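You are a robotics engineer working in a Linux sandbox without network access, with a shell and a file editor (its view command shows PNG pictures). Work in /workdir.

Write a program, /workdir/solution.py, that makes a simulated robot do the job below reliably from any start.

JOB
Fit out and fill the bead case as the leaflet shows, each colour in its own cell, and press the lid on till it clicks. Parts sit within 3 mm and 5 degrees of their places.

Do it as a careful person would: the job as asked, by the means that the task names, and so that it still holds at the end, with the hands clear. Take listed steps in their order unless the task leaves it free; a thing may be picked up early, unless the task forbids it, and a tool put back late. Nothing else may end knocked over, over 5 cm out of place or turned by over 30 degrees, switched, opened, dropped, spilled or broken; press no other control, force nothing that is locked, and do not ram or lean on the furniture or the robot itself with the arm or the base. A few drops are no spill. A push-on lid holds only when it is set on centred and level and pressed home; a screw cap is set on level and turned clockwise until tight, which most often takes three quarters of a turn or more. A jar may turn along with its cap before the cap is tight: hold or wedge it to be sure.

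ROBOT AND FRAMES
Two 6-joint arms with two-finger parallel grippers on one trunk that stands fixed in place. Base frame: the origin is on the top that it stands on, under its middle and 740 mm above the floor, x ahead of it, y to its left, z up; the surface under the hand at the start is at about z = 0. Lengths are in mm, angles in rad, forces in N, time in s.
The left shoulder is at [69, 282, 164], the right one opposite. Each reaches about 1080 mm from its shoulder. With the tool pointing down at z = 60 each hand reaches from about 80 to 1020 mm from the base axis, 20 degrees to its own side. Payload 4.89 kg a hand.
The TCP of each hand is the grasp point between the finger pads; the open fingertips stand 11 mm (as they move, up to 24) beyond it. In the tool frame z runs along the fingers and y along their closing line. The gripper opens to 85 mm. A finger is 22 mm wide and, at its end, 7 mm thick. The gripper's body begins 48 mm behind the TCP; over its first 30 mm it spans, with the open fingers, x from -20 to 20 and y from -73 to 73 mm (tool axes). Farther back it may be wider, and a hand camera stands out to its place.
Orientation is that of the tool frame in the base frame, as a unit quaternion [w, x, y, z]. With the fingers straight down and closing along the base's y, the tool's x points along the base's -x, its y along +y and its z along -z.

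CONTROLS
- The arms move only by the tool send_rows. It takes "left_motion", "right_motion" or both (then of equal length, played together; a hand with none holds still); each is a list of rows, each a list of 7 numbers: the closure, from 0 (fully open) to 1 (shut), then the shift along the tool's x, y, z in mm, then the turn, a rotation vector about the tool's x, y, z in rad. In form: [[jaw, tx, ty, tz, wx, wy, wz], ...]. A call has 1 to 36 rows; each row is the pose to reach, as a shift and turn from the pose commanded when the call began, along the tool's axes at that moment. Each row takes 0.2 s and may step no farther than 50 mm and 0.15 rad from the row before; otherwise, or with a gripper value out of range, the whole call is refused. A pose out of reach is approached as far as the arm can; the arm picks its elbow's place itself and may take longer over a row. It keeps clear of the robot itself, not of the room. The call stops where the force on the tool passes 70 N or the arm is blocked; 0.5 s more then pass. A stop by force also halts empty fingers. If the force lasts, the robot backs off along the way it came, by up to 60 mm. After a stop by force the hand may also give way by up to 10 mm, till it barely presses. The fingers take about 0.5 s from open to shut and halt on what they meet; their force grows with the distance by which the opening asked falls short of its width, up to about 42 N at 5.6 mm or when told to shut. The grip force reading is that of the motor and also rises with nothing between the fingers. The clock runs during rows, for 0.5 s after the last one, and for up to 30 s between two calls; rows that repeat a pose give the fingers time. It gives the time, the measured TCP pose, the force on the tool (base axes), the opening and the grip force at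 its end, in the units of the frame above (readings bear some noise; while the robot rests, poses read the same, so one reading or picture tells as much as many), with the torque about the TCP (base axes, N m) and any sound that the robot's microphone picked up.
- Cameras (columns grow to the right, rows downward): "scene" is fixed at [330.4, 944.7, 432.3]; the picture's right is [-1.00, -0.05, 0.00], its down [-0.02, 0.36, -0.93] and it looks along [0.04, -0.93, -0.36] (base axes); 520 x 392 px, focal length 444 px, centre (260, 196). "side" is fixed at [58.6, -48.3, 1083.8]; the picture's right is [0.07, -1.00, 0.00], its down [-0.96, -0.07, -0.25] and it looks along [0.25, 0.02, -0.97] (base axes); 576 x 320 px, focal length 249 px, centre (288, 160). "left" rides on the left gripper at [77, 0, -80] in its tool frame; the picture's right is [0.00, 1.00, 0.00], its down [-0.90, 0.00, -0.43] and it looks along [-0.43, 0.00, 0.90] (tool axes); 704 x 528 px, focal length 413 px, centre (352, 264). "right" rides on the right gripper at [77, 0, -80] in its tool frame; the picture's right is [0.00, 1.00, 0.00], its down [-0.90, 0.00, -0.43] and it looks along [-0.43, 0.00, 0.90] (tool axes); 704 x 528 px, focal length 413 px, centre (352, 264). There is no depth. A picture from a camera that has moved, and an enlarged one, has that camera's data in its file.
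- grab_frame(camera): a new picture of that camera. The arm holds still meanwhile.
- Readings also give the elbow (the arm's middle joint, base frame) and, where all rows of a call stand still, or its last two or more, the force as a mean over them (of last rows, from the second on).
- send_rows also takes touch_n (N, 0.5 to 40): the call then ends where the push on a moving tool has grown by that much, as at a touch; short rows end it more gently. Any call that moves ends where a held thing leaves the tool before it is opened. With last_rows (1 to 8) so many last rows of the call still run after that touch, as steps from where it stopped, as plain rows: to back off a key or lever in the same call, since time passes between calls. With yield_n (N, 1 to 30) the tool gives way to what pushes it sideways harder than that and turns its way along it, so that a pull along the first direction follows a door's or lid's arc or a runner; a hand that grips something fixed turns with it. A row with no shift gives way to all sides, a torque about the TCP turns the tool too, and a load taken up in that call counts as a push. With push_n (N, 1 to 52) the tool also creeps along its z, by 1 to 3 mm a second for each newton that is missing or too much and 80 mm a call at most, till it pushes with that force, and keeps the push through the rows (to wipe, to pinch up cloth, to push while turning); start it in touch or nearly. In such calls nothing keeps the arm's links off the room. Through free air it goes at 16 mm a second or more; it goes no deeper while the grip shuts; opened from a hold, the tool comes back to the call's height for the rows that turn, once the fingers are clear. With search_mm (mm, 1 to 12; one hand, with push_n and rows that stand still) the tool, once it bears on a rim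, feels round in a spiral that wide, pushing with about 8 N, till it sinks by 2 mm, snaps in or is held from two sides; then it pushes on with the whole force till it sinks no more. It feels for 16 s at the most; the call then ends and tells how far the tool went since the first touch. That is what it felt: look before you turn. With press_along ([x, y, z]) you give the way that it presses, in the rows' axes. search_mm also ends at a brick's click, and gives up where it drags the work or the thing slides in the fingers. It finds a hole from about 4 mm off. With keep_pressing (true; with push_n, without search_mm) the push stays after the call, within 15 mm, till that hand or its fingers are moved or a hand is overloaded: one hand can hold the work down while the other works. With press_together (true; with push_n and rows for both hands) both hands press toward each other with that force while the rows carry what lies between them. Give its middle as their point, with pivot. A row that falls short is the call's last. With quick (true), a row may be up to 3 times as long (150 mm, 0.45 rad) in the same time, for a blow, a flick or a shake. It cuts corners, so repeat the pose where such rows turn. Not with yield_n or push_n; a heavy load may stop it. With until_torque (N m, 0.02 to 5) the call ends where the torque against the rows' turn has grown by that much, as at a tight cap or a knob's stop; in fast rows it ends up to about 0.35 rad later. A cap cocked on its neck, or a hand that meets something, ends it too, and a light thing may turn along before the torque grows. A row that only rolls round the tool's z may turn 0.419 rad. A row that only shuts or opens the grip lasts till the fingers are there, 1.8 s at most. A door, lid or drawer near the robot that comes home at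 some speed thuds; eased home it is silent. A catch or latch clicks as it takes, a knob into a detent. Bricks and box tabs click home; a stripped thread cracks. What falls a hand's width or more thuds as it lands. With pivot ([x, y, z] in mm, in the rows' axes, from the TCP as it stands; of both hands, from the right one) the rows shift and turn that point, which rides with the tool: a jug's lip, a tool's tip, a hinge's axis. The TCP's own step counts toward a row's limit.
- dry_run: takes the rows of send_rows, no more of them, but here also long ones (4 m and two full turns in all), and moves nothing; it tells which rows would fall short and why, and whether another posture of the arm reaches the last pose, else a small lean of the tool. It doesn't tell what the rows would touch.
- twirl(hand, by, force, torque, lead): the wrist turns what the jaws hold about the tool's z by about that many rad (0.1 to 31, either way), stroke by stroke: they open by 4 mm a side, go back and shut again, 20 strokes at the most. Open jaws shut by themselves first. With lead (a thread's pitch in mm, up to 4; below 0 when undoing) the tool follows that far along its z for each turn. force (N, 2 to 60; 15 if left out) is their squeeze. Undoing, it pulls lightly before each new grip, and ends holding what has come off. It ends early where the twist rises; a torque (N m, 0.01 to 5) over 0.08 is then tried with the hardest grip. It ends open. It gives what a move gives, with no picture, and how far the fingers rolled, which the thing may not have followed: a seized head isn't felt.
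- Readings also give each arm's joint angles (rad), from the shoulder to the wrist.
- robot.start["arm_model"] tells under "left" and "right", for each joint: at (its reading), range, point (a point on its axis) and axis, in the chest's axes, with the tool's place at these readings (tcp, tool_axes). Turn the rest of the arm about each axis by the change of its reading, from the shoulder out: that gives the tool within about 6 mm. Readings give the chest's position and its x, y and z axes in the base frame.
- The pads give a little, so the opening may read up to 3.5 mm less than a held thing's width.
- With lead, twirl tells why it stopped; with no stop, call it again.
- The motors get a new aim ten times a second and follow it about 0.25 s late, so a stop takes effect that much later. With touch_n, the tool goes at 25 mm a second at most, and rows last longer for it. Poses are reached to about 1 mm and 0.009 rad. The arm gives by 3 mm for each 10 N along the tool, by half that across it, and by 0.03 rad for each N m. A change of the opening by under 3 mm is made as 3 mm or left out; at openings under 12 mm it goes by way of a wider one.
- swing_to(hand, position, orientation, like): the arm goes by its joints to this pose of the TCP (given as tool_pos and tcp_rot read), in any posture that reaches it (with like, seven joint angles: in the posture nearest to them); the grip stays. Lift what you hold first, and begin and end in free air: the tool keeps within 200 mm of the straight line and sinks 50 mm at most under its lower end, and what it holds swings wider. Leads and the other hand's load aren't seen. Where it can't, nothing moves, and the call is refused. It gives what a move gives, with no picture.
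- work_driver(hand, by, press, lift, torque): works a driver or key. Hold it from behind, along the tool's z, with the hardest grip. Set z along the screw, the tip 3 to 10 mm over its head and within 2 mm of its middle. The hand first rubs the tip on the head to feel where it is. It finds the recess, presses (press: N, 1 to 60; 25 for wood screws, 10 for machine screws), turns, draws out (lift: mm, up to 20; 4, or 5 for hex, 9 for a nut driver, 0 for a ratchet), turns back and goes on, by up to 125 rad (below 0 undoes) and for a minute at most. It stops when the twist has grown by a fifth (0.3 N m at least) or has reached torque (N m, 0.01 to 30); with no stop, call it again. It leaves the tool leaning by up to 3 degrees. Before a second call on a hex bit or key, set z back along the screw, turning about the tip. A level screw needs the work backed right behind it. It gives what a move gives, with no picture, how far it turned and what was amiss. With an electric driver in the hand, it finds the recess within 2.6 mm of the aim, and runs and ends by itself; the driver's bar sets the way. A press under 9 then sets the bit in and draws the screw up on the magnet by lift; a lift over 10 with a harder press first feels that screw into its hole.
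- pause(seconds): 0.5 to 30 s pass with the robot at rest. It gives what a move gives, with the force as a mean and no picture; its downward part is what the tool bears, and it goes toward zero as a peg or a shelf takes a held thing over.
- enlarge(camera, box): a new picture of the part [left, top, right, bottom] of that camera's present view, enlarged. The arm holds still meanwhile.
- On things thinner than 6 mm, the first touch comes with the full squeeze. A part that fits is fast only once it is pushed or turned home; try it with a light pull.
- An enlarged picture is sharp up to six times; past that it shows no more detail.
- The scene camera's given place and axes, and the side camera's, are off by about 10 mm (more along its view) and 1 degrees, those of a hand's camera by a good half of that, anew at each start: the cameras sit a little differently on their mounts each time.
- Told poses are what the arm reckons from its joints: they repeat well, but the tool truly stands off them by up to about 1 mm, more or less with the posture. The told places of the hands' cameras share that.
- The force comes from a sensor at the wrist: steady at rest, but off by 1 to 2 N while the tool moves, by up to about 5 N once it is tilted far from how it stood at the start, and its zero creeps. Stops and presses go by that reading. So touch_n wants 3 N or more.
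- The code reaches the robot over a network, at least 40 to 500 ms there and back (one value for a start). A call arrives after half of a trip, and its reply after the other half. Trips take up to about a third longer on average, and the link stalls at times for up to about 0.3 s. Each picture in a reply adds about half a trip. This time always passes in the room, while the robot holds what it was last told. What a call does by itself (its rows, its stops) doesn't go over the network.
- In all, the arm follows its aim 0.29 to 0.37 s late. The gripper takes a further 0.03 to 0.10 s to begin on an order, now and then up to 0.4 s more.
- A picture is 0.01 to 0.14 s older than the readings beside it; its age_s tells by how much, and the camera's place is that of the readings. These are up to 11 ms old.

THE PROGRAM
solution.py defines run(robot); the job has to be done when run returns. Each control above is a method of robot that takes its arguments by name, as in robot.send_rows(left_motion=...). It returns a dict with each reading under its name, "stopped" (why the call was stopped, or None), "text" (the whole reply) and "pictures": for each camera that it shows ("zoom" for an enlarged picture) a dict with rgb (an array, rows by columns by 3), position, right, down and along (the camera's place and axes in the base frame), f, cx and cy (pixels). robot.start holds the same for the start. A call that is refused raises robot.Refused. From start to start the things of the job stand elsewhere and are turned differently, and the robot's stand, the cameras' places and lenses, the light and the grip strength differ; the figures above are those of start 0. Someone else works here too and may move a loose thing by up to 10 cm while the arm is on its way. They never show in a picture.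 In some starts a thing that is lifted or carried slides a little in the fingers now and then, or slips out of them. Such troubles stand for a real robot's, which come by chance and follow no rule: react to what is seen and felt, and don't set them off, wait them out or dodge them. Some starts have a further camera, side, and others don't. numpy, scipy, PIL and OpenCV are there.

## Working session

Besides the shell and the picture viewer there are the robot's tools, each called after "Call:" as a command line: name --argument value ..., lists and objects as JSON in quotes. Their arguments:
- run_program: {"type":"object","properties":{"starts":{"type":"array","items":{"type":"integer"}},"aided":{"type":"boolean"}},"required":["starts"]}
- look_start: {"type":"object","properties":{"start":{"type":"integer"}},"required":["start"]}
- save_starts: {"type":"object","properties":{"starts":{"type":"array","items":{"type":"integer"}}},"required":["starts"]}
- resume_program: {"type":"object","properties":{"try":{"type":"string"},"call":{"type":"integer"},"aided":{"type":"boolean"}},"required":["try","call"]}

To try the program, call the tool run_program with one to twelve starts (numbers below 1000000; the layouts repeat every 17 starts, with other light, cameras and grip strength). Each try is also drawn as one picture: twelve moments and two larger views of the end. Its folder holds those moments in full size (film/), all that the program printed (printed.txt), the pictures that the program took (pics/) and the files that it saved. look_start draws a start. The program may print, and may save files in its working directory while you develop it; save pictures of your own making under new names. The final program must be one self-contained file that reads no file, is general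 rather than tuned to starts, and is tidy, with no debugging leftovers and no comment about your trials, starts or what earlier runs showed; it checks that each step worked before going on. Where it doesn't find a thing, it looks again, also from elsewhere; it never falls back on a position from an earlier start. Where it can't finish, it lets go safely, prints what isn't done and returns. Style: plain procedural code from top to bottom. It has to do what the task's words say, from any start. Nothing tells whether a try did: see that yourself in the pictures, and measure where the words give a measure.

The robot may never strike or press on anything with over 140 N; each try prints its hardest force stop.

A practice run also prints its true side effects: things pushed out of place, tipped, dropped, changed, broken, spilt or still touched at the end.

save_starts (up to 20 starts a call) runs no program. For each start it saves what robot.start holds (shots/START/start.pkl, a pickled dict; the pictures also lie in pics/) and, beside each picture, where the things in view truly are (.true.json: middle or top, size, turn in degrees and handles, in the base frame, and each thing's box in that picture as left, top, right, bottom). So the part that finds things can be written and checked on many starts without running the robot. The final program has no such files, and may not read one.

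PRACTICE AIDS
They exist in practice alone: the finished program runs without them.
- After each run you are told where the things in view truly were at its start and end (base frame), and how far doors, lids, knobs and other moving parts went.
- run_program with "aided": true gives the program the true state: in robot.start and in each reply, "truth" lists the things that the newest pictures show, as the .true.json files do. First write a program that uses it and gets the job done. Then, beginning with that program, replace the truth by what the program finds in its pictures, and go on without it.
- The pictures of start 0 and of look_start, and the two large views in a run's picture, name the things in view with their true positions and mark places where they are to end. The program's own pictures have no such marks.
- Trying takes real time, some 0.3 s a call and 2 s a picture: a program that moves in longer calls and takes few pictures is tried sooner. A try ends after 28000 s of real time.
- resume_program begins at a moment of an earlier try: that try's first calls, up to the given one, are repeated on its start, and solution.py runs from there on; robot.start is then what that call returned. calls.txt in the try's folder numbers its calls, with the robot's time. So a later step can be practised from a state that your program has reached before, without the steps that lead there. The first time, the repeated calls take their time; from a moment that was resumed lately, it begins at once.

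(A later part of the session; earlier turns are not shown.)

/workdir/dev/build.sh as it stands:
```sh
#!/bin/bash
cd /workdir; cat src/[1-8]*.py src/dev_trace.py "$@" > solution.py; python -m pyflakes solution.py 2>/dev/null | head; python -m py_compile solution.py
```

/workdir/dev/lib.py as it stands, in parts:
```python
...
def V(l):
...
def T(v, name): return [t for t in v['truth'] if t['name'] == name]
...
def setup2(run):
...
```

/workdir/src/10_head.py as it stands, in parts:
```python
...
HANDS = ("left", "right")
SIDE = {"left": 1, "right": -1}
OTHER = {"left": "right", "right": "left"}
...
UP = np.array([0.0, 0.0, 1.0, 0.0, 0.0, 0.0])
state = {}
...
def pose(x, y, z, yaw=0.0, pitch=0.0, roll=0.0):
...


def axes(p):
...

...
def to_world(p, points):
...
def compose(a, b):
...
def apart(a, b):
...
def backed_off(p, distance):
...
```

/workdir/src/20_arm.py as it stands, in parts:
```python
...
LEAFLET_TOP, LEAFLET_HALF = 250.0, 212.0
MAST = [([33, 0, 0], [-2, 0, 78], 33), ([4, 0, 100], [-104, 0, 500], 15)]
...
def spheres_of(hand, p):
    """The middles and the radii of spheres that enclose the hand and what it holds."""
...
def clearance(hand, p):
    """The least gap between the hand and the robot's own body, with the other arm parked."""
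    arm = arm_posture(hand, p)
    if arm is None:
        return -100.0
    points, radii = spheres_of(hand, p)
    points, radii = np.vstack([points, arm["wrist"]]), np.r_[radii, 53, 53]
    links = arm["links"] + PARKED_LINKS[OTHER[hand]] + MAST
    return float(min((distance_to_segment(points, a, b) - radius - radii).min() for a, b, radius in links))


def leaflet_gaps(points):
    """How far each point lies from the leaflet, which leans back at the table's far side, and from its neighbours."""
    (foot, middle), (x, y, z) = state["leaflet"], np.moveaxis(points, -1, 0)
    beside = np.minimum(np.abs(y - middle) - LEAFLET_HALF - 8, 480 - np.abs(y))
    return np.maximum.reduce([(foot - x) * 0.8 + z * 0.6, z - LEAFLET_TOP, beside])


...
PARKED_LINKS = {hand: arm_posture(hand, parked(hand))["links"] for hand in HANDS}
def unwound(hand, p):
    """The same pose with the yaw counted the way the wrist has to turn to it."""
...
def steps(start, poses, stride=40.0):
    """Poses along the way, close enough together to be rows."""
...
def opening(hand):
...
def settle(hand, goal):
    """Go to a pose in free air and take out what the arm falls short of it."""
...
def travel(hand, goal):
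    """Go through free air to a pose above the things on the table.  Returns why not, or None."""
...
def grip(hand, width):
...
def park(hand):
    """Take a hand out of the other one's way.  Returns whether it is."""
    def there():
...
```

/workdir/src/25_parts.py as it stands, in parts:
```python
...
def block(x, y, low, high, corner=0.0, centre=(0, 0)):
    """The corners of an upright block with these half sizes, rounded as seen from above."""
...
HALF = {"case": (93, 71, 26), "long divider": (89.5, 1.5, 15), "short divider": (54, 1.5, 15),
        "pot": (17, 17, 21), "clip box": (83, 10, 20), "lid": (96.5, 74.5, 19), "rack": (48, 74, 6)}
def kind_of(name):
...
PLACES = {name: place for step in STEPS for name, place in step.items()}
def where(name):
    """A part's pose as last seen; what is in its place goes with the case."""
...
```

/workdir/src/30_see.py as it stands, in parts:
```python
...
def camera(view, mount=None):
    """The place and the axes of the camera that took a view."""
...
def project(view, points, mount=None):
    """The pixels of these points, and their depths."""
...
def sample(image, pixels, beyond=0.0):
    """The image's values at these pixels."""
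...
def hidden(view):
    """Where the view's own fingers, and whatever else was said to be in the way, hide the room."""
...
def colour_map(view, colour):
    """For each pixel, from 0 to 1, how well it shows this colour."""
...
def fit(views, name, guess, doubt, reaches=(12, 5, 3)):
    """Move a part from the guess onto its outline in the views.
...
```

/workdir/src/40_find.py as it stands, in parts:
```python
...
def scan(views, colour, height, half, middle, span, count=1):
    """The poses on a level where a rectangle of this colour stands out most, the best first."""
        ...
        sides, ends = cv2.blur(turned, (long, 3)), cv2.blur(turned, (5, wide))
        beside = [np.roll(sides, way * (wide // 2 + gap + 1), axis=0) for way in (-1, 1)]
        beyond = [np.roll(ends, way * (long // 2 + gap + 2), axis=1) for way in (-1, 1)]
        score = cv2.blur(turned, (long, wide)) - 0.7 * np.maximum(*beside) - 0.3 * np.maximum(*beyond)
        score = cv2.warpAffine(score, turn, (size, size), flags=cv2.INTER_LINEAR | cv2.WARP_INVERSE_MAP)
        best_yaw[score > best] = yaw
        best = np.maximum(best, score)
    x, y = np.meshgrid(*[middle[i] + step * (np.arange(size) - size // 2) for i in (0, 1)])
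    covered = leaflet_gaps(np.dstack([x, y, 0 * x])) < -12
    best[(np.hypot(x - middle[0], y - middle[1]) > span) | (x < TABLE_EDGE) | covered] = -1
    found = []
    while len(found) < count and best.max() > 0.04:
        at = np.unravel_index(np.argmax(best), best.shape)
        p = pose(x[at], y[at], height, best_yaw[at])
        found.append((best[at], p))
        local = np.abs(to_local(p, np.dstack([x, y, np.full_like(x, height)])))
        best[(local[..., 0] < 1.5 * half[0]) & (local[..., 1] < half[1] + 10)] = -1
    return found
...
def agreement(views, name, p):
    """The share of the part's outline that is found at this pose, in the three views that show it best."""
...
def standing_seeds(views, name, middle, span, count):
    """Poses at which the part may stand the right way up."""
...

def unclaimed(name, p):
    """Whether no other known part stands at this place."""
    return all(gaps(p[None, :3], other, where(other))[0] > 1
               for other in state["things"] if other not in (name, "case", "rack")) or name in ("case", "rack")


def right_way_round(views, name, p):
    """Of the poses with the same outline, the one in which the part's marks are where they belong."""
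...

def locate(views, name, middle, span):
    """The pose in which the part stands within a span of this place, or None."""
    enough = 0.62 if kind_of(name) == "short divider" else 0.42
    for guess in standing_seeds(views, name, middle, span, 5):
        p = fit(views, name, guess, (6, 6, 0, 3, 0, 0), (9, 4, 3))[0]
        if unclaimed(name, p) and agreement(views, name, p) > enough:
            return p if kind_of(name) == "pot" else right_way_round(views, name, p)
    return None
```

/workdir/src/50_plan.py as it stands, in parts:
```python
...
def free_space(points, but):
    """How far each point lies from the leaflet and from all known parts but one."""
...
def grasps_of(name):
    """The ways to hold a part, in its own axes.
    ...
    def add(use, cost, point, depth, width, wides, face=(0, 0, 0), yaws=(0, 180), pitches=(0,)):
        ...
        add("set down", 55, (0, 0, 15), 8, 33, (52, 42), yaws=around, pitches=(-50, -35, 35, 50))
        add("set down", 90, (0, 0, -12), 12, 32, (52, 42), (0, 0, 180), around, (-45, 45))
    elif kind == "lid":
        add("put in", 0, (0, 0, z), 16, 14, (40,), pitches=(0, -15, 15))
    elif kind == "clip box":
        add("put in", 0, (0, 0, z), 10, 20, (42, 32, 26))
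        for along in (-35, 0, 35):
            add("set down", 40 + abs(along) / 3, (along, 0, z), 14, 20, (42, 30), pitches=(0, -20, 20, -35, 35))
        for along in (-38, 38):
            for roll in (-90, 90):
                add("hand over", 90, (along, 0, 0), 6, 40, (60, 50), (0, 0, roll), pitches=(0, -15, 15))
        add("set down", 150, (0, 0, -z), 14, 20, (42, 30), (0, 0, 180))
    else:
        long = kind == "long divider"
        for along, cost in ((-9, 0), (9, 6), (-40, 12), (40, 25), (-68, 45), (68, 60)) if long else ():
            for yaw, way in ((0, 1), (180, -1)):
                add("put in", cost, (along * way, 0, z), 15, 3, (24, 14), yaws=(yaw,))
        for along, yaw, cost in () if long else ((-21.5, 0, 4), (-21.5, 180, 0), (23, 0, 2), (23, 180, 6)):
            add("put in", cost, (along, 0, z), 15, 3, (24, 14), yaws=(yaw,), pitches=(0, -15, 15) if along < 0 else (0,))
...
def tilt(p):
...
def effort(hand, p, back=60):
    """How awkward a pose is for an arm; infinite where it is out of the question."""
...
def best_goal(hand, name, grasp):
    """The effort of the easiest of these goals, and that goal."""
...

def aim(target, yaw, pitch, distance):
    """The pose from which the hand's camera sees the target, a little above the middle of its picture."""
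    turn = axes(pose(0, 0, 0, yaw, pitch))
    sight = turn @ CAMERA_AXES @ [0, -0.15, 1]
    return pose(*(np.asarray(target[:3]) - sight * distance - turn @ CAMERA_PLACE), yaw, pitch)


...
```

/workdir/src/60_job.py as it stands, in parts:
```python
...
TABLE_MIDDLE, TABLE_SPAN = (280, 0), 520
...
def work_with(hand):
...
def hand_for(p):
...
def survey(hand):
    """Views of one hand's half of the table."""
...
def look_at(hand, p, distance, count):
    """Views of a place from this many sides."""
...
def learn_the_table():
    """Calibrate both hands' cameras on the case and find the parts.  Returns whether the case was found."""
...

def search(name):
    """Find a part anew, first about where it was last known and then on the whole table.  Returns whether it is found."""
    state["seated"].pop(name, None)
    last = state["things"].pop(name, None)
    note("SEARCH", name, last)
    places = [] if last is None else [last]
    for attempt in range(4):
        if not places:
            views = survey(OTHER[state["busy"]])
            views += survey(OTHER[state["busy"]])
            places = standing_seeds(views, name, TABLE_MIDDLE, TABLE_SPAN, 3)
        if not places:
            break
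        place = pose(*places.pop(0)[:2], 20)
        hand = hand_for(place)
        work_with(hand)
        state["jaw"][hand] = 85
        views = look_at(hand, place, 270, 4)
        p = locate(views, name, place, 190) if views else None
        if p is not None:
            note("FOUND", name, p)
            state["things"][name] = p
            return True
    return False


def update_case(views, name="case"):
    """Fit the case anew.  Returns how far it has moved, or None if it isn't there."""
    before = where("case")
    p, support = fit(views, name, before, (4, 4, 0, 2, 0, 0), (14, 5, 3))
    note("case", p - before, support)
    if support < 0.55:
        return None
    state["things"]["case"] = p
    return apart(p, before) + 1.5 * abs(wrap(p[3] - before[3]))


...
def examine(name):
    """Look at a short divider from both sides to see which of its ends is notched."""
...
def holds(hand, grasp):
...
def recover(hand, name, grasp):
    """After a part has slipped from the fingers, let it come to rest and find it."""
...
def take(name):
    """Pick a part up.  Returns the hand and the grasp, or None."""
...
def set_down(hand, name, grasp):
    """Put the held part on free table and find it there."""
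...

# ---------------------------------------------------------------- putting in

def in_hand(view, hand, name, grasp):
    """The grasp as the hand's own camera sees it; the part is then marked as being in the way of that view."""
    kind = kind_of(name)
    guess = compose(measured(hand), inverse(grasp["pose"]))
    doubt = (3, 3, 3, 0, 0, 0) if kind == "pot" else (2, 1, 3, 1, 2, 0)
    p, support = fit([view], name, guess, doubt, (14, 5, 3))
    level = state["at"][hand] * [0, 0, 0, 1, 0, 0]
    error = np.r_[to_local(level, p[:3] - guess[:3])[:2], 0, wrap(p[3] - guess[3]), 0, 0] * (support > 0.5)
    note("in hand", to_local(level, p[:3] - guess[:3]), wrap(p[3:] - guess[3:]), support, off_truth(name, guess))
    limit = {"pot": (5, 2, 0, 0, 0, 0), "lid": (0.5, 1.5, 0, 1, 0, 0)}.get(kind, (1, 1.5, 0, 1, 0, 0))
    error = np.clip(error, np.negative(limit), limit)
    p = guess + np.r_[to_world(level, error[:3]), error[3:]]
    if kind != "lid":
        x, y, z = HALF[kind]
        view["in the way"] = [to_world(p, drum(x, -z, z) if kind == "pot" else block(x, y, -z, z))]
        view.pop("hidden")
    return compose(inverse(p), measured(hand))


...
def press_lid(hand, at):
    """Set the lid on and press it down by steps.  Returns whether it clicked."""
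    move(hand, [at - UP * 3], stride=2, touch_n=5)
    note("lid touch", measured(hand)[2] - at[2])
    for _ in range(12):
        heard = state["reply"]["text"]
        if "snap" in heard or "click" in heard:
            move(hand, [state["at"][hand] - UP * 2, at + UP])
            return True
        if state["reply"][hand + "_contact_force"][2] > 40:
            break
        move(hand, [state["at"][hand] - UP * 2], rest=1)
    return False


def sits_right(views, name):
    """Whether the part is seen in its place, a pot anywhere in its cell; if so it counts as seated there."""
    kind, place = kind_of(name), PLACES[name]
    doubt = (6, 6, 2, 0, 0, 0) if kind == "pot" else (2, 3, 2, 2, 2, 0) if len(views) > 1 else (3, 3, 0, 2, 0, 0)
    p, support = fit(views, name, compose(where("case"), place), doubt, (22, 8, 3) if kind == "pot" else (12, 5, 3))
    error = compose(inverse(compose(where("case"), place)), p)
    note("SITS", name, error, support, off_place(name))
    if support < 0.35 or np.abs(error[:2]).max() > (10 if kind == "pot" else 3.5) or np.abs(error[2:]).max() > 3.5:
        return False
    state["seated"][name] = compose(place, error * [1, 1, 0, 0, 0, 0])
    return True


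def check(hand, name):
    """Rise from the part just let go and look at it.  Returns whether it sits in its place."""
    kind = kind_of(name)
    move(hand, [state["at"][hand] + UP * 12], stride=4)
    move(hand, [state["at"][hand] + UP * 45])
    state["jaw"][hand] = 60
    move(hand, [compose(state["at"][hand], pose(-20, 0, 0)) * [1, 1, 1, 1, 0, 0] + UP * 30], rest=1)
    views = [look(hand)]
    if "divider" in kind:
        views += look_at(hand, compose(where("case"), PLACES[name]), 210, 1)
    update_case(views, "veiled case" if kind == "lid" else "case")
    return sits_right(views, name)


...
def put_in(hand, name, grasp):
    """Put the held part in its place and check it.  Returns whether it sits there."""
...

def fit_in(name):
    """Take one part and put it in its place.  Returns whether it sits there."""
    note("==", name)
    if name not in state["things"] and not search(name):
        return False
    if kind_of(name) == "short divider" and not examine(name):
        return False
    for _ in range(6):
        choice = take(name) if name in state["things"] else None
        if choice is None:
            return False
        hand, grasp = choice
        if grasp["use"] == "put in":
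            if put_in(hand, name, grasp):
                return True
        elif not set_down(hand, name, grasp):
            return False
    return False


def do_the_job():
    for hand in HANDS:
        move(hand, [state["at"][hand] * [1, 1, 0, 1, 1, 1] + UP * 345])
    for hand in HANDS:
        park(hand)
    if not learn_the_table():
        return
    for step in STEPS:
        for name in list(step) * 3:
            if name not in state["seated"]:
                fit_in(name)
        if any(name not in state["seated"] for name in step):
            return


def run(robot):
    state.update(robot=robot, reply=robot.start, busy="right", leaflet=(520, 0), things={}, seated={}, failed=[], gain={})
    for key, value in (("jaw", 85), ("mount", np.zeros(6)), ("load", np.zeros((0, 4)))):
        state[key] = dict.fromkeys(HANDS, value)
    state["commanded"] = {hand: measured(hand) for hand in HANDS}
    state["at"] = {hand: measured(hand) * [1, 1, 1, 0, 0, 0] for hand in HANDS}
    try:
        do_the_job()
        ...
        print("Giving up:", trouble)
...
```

View /workdir/tmp/a.png

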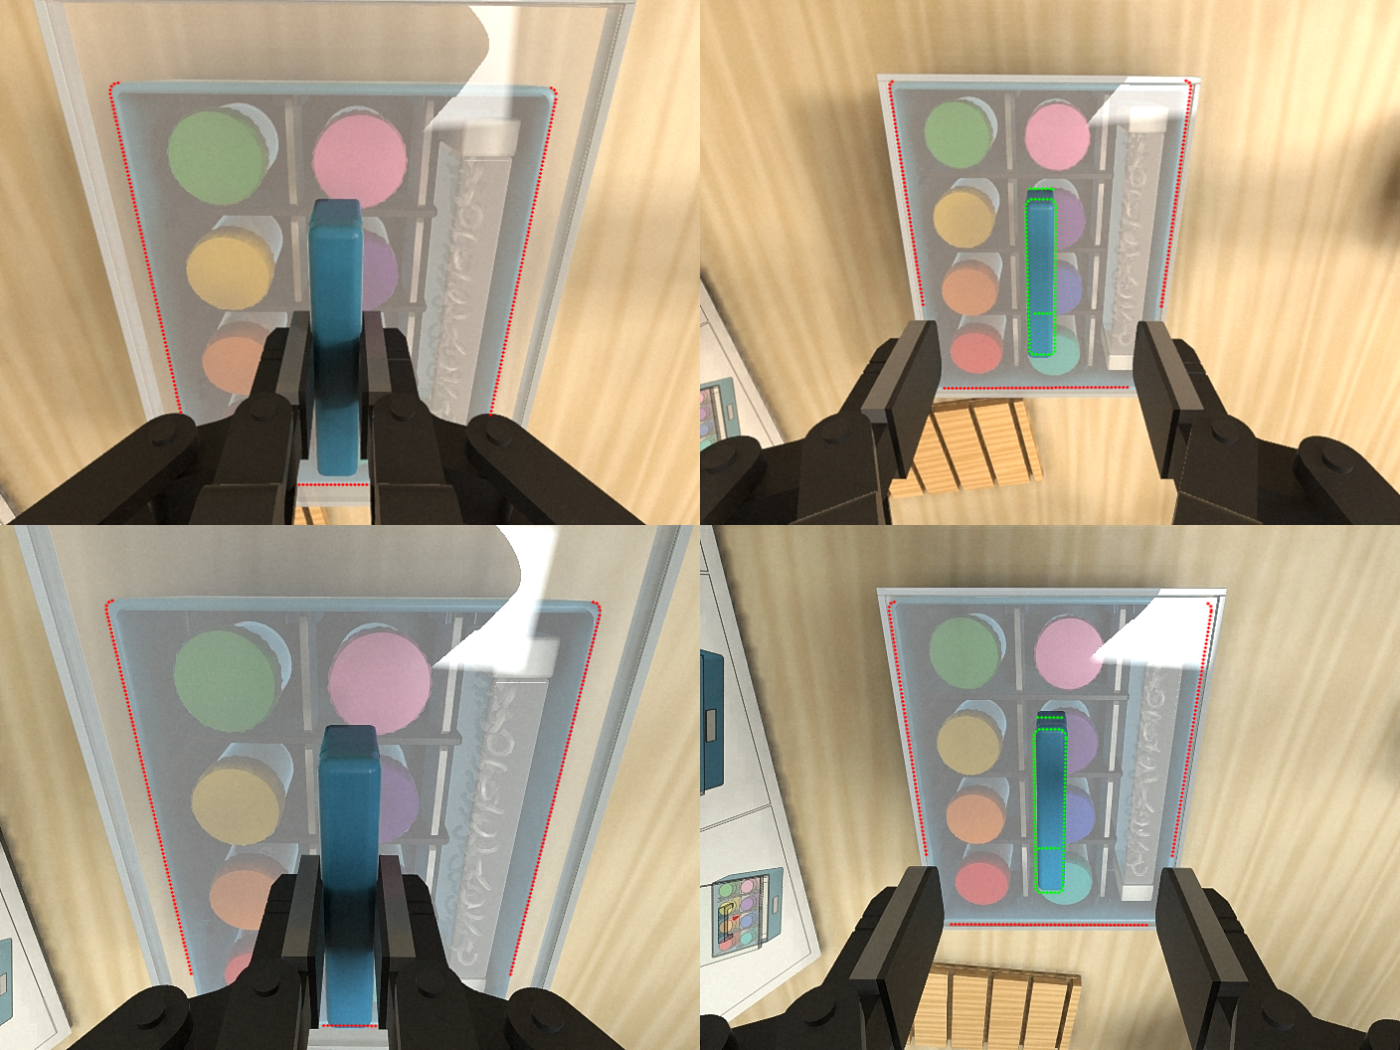

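```bash
cd /workdir; python3 - <<'E'
s=open('/workdir/src/20_arm.py').read()
s=s.replace('''    """How far each point lies from the leaflet, which leans back at the table's far side, and from its neighbours."""''','''    """How far each point lies from the leaflet, which leans back at the table's far side, its neighbours and the wall."""''')
s=s.replace('''    return np.maximum.reduce([(foot - x) * 0.8 + z * 0.6, z - LEAFLET_TOP, beside])''','''    return np.minimum(np.maximum.reduce([(foot - x) * 0.8 + z * 0.6, z - LEAFLET_TOP, beside]), foot + 190 - x)''')
s=s.replace('''    links = arm["links"] + PARKED_LINKS[OTHER[hand]] + MAST
''','''    links = arm["links"] + PARKED_LINKS[OTHER[hand]] + MAST + state["shun"][hand]
''')
open('/workdir/src/20_arm.py','w').write(s)

s=open('/workdir/src/40_find.py').read()
s=s.replace('''    covered = leaflet_gaps(np.dstack([x, y, 0 * x])) < -12
''','''    covered = (leaflet_gaps(np.dstack([x, y, 0 * x])) < -12) | (x > state["leaflet"][0] + 150)
''')
a=s.index('def unclaimed')
s=s[:a]+'''def bar_contrast(views, colour, half, middles, turns, margin):
    """How well bars of these half sizes, with these middles and axes, stand out in a colour."""
    way, total, weight = turns[:, :, 0], 0.0, 0.0
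    for view in views:
        side = np.cross(way, middles - camera(view)[0])
        side /= np.linalg.norm(side, axis=1, keepdims=True)
        width = np.abs(np.einsum("ni,nij->nj", side, turns))[:, 1:] @ half[1:]
        pairs = [[(along * (half[0] - 4), sign * np.maximum(width - margin, 0)), (along * (half[0] - 4), sign * (width + margin))]
                 for along in np.linspace(-1, 1, 9) for sign in (-1, 1)]
        pairs += [[(sign * (half[0] - margin - 2), across * width), (sign * (half[0] + margin + 2), across * width)]
                  for across in (-0.5, 0, 0.5) for sign in (-1, 1)]
        pixels = project(view, [[middles + u * way + v[:, None] * side for u, v in pair] for pair in pairs])[0]
        values, seen = sample(colour_map(view, colour), pixels), 1 - sample(hidden(view), pixels, 1.0).max(axis=1)
        total += ((values[:, 0] - 0.85 * values[:, 1]) * seen).sum(axis=0)
        weight += (0.6 + 0.4 * seen).sum(axis=0)
    return total / weight


def settle_bar(views, colour, half, seed):
    """From a rough seed, the pose in any tilt in which a bar stands out most, and how well it does."""
    chance = np.random.default_rng(0)
    poses = seed + chance.normal(size=(1500, 6)) * [12, 12, 12, 7, 16, 0]
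    poses[:, 5] = chance.uniform(-90, 90, len(poses))
    for margin in (7, 6, 5, 4, 3.5, 3, 2.5, 2, 2, 2):
        turns = Rotation.from_euler("ZYX", poses[:, 3:], degrees=True).as_matrix()
        sunk = np.maximum(np.abs(turns[:, 2]) @ half - poses[:, 2] - 1, 0)
        scores = bar_contrast(views, colour, half, poses[:, :3], turns, margin) - 0.03 * sunk
        best = poses[np.argsort(-scores)[:40]]
        parents = best[chance.integers(0, len(best), (3, 600))]
        jitter = chance.normal(size=(600, 6)) * [0.4, 0.4, 0.4, 0.25, 0.4, 1.5] * margin
        poses = np.vstack([best, parents[0] + 0.5 * (parents[1] - parents[2]) + jitter])
    return scores.max(), best[0]


def fallen_seeds(views, name, middle, span):
    """Poses at which the part may lie or lean."""
    kind = kind_of(name)
    if kind == "pot":
        caps = [seed for height in range(8, 90, 9) for seed in scan(views, name.split()[0], height, (11, 11), middle, span)]
        leans = [(0, 0)] + [(yaw, 90) for yaw in range(0, 180, 30)] + [(yaw, 45) for yaw in range(0, 360, 60)]
        return [compose(pose(*cap[:3], yaw, pitch), pose(0, 0, -15))
                for _, cap in sorted(caps, key=lambda seed: -seed[0])[:1] for yaw, pitch in leans]
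    colour, half = {"short divider": ("grey", HALF[kind]), "lid": ("handle", (43, 7, 4.5))}.get(kind, ("white", HALF[kind]))
    seeds, bars = [], []
    for height in (4, 18, 32, 46, 60, 80):
        seeds += scan(views, colour, height, (half[0], max(7, 0.7 * half[2])), middle, span, 2)
    for _, seed in sorted(seeds, key=lambda entry: -entry[0])[:7]:
        bars.append(settle_bar(views, colour, np.array(half, float), seed))
    bars = [bar for _, bar in sorted(bars, key=lambda entry: -entry[0])[:4]]
    if kind == "lid":
        return [compose(bar * [1, 1, 1, 1, 1, 0], compose(pose(0, 0, 0, roll=roll), pose(0, 0, -14.5)))
                for bar in bars[:2] for roll in (0, -20, 20)]
    return bars


def at_rest(views, name, p):
    """The pose, made exact if it is close to one in which the part stands or lies level on the table or the rack."""
    up, half = axes(p)[2], HALF[kind_of(name)]
    if kind_of(name) == "pot":
        # A pot's turn about its own axis doesn't matter.
        axis = axes(p)[:, 2]
        p = pose(*p[:3], np.degrees(np.arctan2(axis[1], axis[0])), tilt(p))
        up = axes(p)[2]
    axis = np.argmax(np.abs(up))
    levels = half[axis] + np.array([0, 4, 12])
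    level = levels[np.argmin(np.abs(levels - p[2]))]
    slack = 12 if kind_of(name) == "pot" else 5
    if abs(up[axis]) < np.cos(np.radians(slack)) or abs(level - p[2]) > 3 or abs(up[0]) * half[0] > 4 > axis > 0:
        return p
    exact = pose(p[0], p[1], level, p[3], *np.round(p[4:] / 90) * 90)
    return fit(views, name, exact, (3, 3, 0, 0 if kind_of(name) == "pot" and axis == 2 else 3, 0, 0), (4, 3))[0]


'''+s[a:]
a=s.index('def locate')
s=s[:a]+'''def locate(views, name, middle, span):
    """The pose in which the part stands within a span of this place, or None."""
    enough = 0.62 if kind_of(name) == "short divider" else 0.42
    for guess in standing_seeds(views, name, middle, span, 5):
        p = fit(views, name, guess, (6, 6, 0, 3, 0, 0), (9, 4, 3))[0]
        if unclaimed(name, p) and agreement(views, name, p) > enough:
            return p if kind_of(name) == "pot" else right_way_round(views, name, p)
    return None


def blank_out_lookalikes(views, name):
    """Have the views leave out the known parts that could be mistaken for this one."""
    kinds = ("long divider", "clip box") if kind_of(name) in ("long divider", "clip box") else ("short divider",)
    if kind_of(name) in kinds:
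        others = [(kind_of(other), where(other)) for other in state["things"] if other != name and kind_of(other) in kinds]
        for view in views:
            view["in the way"] = [to_world(p, block(*HALF[kind][:2], 8 - HALF[kind][2], HALF[kind][2])) for kind, p in others]
            view.pop("hidden", None)


def locate_fallen(views, name, middle, span):
    """The pose in which the part stands, lies or leans within a span of this place, or None."""
    blank_out_lookalikes(views, name)
    found = []
    for guess in standing_seeds(views, name, middle, span, 2) + fallen_seeds(views, name, middle, span):
        p = fit(views, name, guess, (6, 6, 6, 10, 15, 15) if kind_of(name) == "pot" else (5, 5, 5, 3, 3, 8), (9, 5, 3, 3))[0]
        if unclaimed(name, p):
            found.append((agreement(views, name, p), p))
    share, p = max(found, key=lambda entry: entry[0], default=(0, None))
    note("fallen", name, share, p)
    if share < 0.4:
        return None
    return at_rest(views, name, right_way_round(views, name, at_rest(views, name, p)))
'''
open('/workdir/src/40_find.py','w').write(s)

s=open('/workdir/src/50_plan.py').read()
s=s.replace('''        for along in (-38, 38):
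            for roll in (-90, 90):
                add("hand over", 90,''','''        for along in (-48, 48):
            for roll in (-90, 90):
                add("hand over", 90,''')
s=s.replace('''def aim(target''','''def meetings(giver, name, grasp):
    """Ways to pass the held part to the other hand, the best first: the part's pose and the other hand's grasp."""
    taker, now, options = OTHER[giver], state["at"][giver], []
    holds_for = [other for other in grasps_of(name) if other["use"] == "put in" and not other["pose"][4]
                 and other["wide"] in (24, 42) and abs(other["pose"][0] - grasp["pose"][0]) > 44]
    holds_for = [(best_goal(taker, name, other)[0] + other["cost"], other) for other in holds_for]
    # The part's top leans toward the taker, and the face that the giver is on toward the giver.
    face = np.sign(grasp["pose"][1])
    for x in range(200, 401, 50):
        for y in range(-200, 201, 50):
            space = min(free_space(np.array([[x, y, 12.0]]), name)[0], 70)
            for turn in (0, -25, 25):
                p = pose(x, y, 92, turn + (0 if face == SIDE[giver] else 180), 0, 45 * face)
                at = compose(p, grasp["pose"])
                cost = effort(giver, at) + 0.05 * apart(at, now) - 0.4 * space
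                for more, other in holds_for if cost < np.inf else ():
                    options.append((cost + more + effort(taker, compose(p, other["pose"]), 120), p, other))
    return [option[1:] for option in sorted(options, key=lambda option: option[0])[:6] if option[0] < np.inf]


def aim(target''')
open('/workdir/src/50_plan.py','w').write(s)

s=open('/workdir/src/60_job.py').read()
s=s.replace('''    update_case(views, "veiled case" if kind == "lid" else "case")
    return sits_right''','''    if kind != "lid":
        update_case(views)
    return sits_right''')
s=s.replace('''at + UP])
            return True''','''at - UP * 0.5])
            return True''')
s=s.replace('''(10 if kind == "pot" else 3.5)''','''{"pot": 10, "lid": 6}.get(kind, 3.5)''')
a=s.index('def search'); b=s.index('def update_case')
s=s[:a]+'''def search(name):
    """Find a part anew, first about where it was last known and then on the whole table.  Returns whether it is found."""
    state["seated"].pop(name, None)
    last = state["things"].pop(name, None)
    note("SEARCH", name, last)
    for place in (last, None, None):
        if place is None:
            views = survey(OTHER[state["busy"]])
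            place = locate_fallen(views + survey(OTHER[state["busy"]]), name, TABLE_MIDDLE, TABLE_SPAN)
        for distance, span in ((290, 230), (220, 70)) if place is not None else ():
            hand = hand_for(place)
            work_with(hand)
            state["jaw"][hand] = 85
            views = look_at(hand, pose(place[0], place[1], 20, place[3]), distance, 4)
            place = locate_fallen(views, name, place, span) if views else None
            if place is None:
                break
        if place is not None:
            note("FOUND", name, place, off_truth(name, place))
            state["things"][name] = place
            return True
    return False


'''+s[b:]
s=s.replace('''

# ---------------------------------------------------------------- putting in
''','''

def hand_over(giver, name, grasp):
    """Pass a part that is held by its edges to the other hand.  Returns that hand and its grasp, or None."""
    taker = OTHER[giver]
    for p, other in meetings(giver, name, grasp):
        at, to = unwound(giver, compose(p, grasp["pose"])), unwound(taker, compose(p, other["pose"]))
        note("MEET", p, at, to)
        if travel(giver, at) is None and holds(giver, grasp):
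            settle(giver, at)
            points, radii = spheres_of(giver, at)
            state["shun"][taker] = [(point, point, radius) for point, radius in zip(points, radii)]
            state["jaw"][taker] = other["wide"]
            stop = travel(taker, backed_off(to, 120))
            state["shun"][taker] = []
            if not stop and holds(giver, grasp):
                settle(taker, backed_off(to, 35))
                stop = move(taker, [to], stride=6, touch_n=6) or grip(taker, 0)
                if not stop and holds(taker, other):
                    grip(giver, grasp["width"] + 16)
                    state["load"][giver] = np.zeros((0, 4))
                    set_load(taker, name, other)
                    move(giver, [backed_off(at, 25)], stride=6)
                    move(giver, [backed_off(at, 140)])
                    work_with(taker)
                    return taker, {**other, "doubt": 3}
                grip(taker, other["wide"])
                move(taker, [backed_off(to, 120)])
            work_with(giver)
        if not holds(giver, grasp):
            recover(giver, name, grasp)
            return None
    set_down(giver, name, grasp)
    return None


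# ---------------------------------------------------------------- putting in
''')
s=s.replace('''.get(kind, (1, 1.5, 0, 1, 0, 0))''','''.get(kind, (grasp.get("doubt", 1), 1.5, 0, 1, 0, 0))''')
a=s.index('def fit_in'); b=s.index('def do_the_job')
s=s[:a]+'''def fit_in(name):
    """Take one part and put it in its place.  Returns whether it sits there."""
    note("==", name)
    if name not in state["things"]:
        search(name)
    elif kind_of(name) == "short divider" and tilt(where(name)) < 1:
        examine(name)
    for _ in range(7):
        held = take(name) if name in state["things"] else None
        if held is None:
            return False
        if held[1]["use"] == "hand over":
            held = hand_over(held[0], name, held[1])
        if held and held[1]["use"] == "set down":
            set_down(held[0], name, held[1])
        elif held and put_in(held[0], name, held[1]):
            return True
    return False


'''+s[b:]
s=s.replace('''("load", np.zeros((0, 4)))):''','''("load", np.zeros((0, 4))), ("shun", [])):''')
open('/workdir/src/60_job.py','w').write(s)
E
cat >> dev/lib.py <<'E'
state.update(shun={h:[] for h in HANDS},load={h:np.zeros((0,4)) for h in HANDS},seated={},things={},failed=[],busy='left')
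def off_truth(*a): return ''
E
cat > src/lab_drop.py <<'E'

# ---- drop lab: lets parts go in the middle of a carry, to practise the recovery
import random
LAB = {"left": None}
_move, _set_load, _fit_in = move, set_load, fit_in
def set_load(hand, name, grasp):
    _set_load(hand, name, grasp)
    if name in LAB["todo"]:
        LAB["todo"].remove(name); LAB["left"] = (hand, LAB["rng"].choice([LAB["rng"].uniform(25, 70), LAB["rng"].uniform(70, 230), LAB["rng"].uniform(70, 230)]))
def move(hand, poses, stride=30.0, rest=0, **options):
    if LAB["left"] and LAB["left"][0] == hand and len(state["load"][hand]) and not options:
        path = steps(state["at"][hand], poses, stride); run_ = np.cumsum([np.linalg.norm(b[:3] - a[:3]) for a, b in zip([state["at"][hand]] + path, path)])
        if run_[-1] >= LAB["left"][1]:
            k = int(np.argmax(run_ >= LAB["left"][1])); LAB["left"] = None
            if k > 1: _move(hand, path[:k - 1], 1e3)
            state["jaw"][hand] = opening(hand) + 14; _move(hand, path[max(k - 1, 0):k + 1], 1e3, rest=2)
            state["jaw"][hand] = 0; _move(hand, [state["at"][hand] + UP * 25], rest=3)
            note("DROP", state["at"][hand]); return "dropped"
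        LAB["left"] = (hand, LAB["left"][1] - run_[-1])
    elif options and LAB["left"] and len(state["load"][hand]): LAB["left"] = None
    return _move(hand, poses, stride, rest, **options)
def do_the_job():
    for hand in HANDS: move(hand, [state["at"][hand] * [1, 1, 0, 1, 1, 1] + UP * 345])
    for hand in HANDS: park(hand)
    learn_the_table()
    LAB["rng"] = random.Random(int(abs(where("case")[0]) * 1000))
    pots = [n for n in PLACES if "pot" in n]
    names = [n for n in PLACES if "divider" in n] + sorted(LAB["rng"].sample(pots, 3), key=pots.index) + ["clip box", "lid"]
    LAB["todo"] = list(names)
    for name in names:
        ok = fit_in(name); note("RESULT", name, ok); print(name, ok, end="; ")
E
dev/build.sh src/lab_drop.py; cat > tmp/u7.py <<'E'
exec(open('/workdir/dev/lib.py').read())
for run,name in (('runs/017_start1','short divider 2'),('runs/014_start15','short divider 3')):
    L=setup2(run); idx=[i for i,l in enumerate(L) if l['tag'].startswith('look_at>search>recover')]
    idx=idx[:4] if '17' in run else idx[4:8]
    vs=[V(L[i]) for i in idx]; state['things']=dict(L[idx[0]]['things'])
    note=print; t=time.time(); p=locate_fallen(vs,name,(330,170),230); print(p,time.time()-t,[(x['centre'],x['yaw'],x['tilt']) for x in T(vs[0],'short divider')])
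E
python3 tmp/u7.py
```

```text
fallen short divider 2 0.9180992618492619 [341.04 239.88  14.09  90.39  -0.    90.6 ]
[341.05 239.87  13.5  -89.62  -0.    90.  ] 1.619361400604248 [([324.0, 294.0, 19.0], -105.0, 0), ([341.0, 242.0, 14.0], -90.0, 90), ([380.0, 97.0, 19.0], 6.0, 0)]
fallen short divider 3 0.7638227053687633 [321.58 165.82  26.77 108.45   0.06  -1.57]
[321.21 165.72  27.   -71.56  -0.     0.  ] 1.5035314559936523 [([320.0, 166.0, 27.0], -72.0, 0), ([352.0, -14.0, 19.0], -1.0, 0), ([353.0, 31.0, 19.0], -1.0, 0)]
```

Call:
run_program --starts '[3,6]' --aided true

```text
start 3: the program ran to its end; ended at 776 s after 464 calls; force stops 0; side effects: kc cross is still touched; picture: runs/018_start3/film.png
truly, at the start (base frame, mm): bead case middle [347.0, -24.0, 26.0], turned 83.0 degrees; long divider middle [439.0, 236.0, 19.0], turned -114.0 degrees; long divider middle [409.0, 250.0, 19.0], turned -114.0 degrees; short divider middle [319.0, 290.0, 19.0], turned -114.0 degrees; short divider middle [349.0, 277.0, 19.0], turned -114.0 degrees; short divider middle [379.0, 263.0, 19.0], turned -114.0 degrees; bead pot middle [470.0, -123.0, 21.0], turned 92.0 degrees; bead pot middle [131.0, 47.0, 21.0], turned 26.0 degrees; bead pot middle [147.0, 303.0, 21.0], turned 97.0 degrees; bead pot middle [473.0, -11.0, 21.0], turned 91.0 degrees; bead pot middle [136.0, 135.0, 21.0], turned -152.0 degrees; bead pot middle [216.0, -308.0, 21.0], turned 152.0 degrees; bead pot middle [204.0, 28.0, 21.0], turned 81.0 degrees; bead pot middle [208.0, 279.0, 21.0], turned 2.0 degrees; clip box middle [150.0, -95.0, 20.0], turned 75.0 degrees; case lid middle [388.0, -324.0, 19.0], turned -90.0 degrees
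truly, at the end (base frame, mm): bead case middle [346.0, -25.0, 26.0], turned 85.0 degrees; long divider middle [329.0, -23.0, 19.0], turned -95.0 degrees; long divider middle [379.0, -28.0, 19.0], turned -95.0 degrees; short divider middle [318.0, 290.0, 19.0], turned -114.0 degrees; short divider middle [422.0, -480.0, 317.0], turned 0.0 degrees; short divider middle [328.0, -69.0, 19.0], turned 175.0 degrees; bead pot middle [470.0, -123.0, 21.0], turned 92.0 degrees; bead pot middle [131.0, 47.0, 21.0], turned 26.0 degrees; bead pot middle [147.0, 303.0, 21.0], turned 97.0 degrees; bead pot middle [473.0, -11.0, 21.0], turned 91.0 degrees; bead pot middle [136.0, 135.0, 21.0], turned -152.0 degrees; bead pot middle [216.0, -308.0, 21.0], turned 152.0 degrees; bead pot middle [204.0, 28.0, 21.0], turned 81.0 degrees; bead pot middle [208.0, 279.0, 21.0], turned 2.0 degrees; clip box middle [150.0, -95.0, 20.0], turned 75.0 degrees; case lid middle [388.0, -324.0, 19.0], turned -90.0 degrees
long divider 1 True; long divider 2 True; short divider 1 True; Giving up: there is no place to put the short divider 2 down
Not in place: short divider 2, short divider 3, red pot, orange pot, yellow pot, green pot, teal pot, blue pot, purple pot, pink pot, clip box, lid

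start 6: the program ran to its end; ended at 1470 s after 963 calls; force stops 0; side effects: none; picture: runs/018_start6/film.png
truly, at the start (base frame, mm): bead case middle [346.0, 95.0, 26.0], turned -89.0 degrees; long divider middle [440.0, 296.0, 19.0], turned -106.0 degrees; long divider middle [409.0, 305.0, 19.0], turned -106.0 degrees; short divider middle [313.0, 332.0, 19.0], turned -106.0 degrees; short divider middle [345.0, 323.0, 19.0], turned -106.0 degrees; short divider middle [377.0, 314.0, 19.0], turned -106.0 degrees; bead pot middle [145.0, -143.0, 21.0], turned 123.0 degrees; bead pot middle [482.0, 98.0, 21.0], turned -153.0 degrees; bead pot middle [276.0, -108.0, 21.0], turned 179.0 degrees; bead pot middle [156.0, -250.0, 21.0], turned -87.0 degrees; bead pot middle [190.0, 314.0, 21.0], turned 156.0 degrees; bead pot middle [471.0, 170.0, 21.0], turned 36.0 degrees; bead pot middle [390.0, -74.0, 21.0], turned 27.0 degrees; bead pot middle [252.0, 435.0, 21.0], turned -114.0 degrees; clip box middle [159.0, 65.0, 20.0], turned -44.0 degrees; case lid middle [395.0, -252.0, 19.0], turned -85.0 degrees
truly, at the end (base frame, mm): bead case middle [270.0, 129.0, 26.0], turned -92.0 degrees; long divider middle [288.0, 129.0, 19.0], turned 88.0 degrees; long divider middle [237.0, 131.0, 19.0], turned -92.0 degrees; short divider middle [277.0, 290.0, 7.0], turned -103.0 degrees; short divider middle [330.0, 312.0, 14.0], turned -103.0 degrees; short divider middle [286.0, 174.0, 19.0], turned -2.0 degrees; bead pot middle [145.0, -143.0, 21.0], turned 123.0 degrees; bead pot middle [314.0, 150.0, 25.0], turned 144.0 degrees; bead pot middle [312.0, 104.0, 25.0], turned -126.0 degrees; bead pot middle [156.0, -250.0, 21.0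], turned -87.0 degrees; bead pot middle [155.0, 249.0, 17.0], turned -168.0 degrees; bead pot middle [482.0, 172.0, 21.0], turned 50.0 degrees; bead pot middle [390.0, -74.0, 21.0], turned 27.0 degrees; bead pot middle [252.0, 435.0, 21.0], turned -114.0 degrees; clip box middle [218.0, 133.0, 24.0], turned -93.0 degrees; case lid middle [270.0, 129.0, 63.0], turned 88.0 degrees
long divider 1 True; long divider 2 True; short divider 1 True; short divider 2 False; short divider 3 False; orange pot True; yellow pot True; teal pot False; clip box False; lid True; Not in place: short divider 2, short divider 3, red pot, green pot, teal pot, blue pot, purple pot, pink pot, clip box
```

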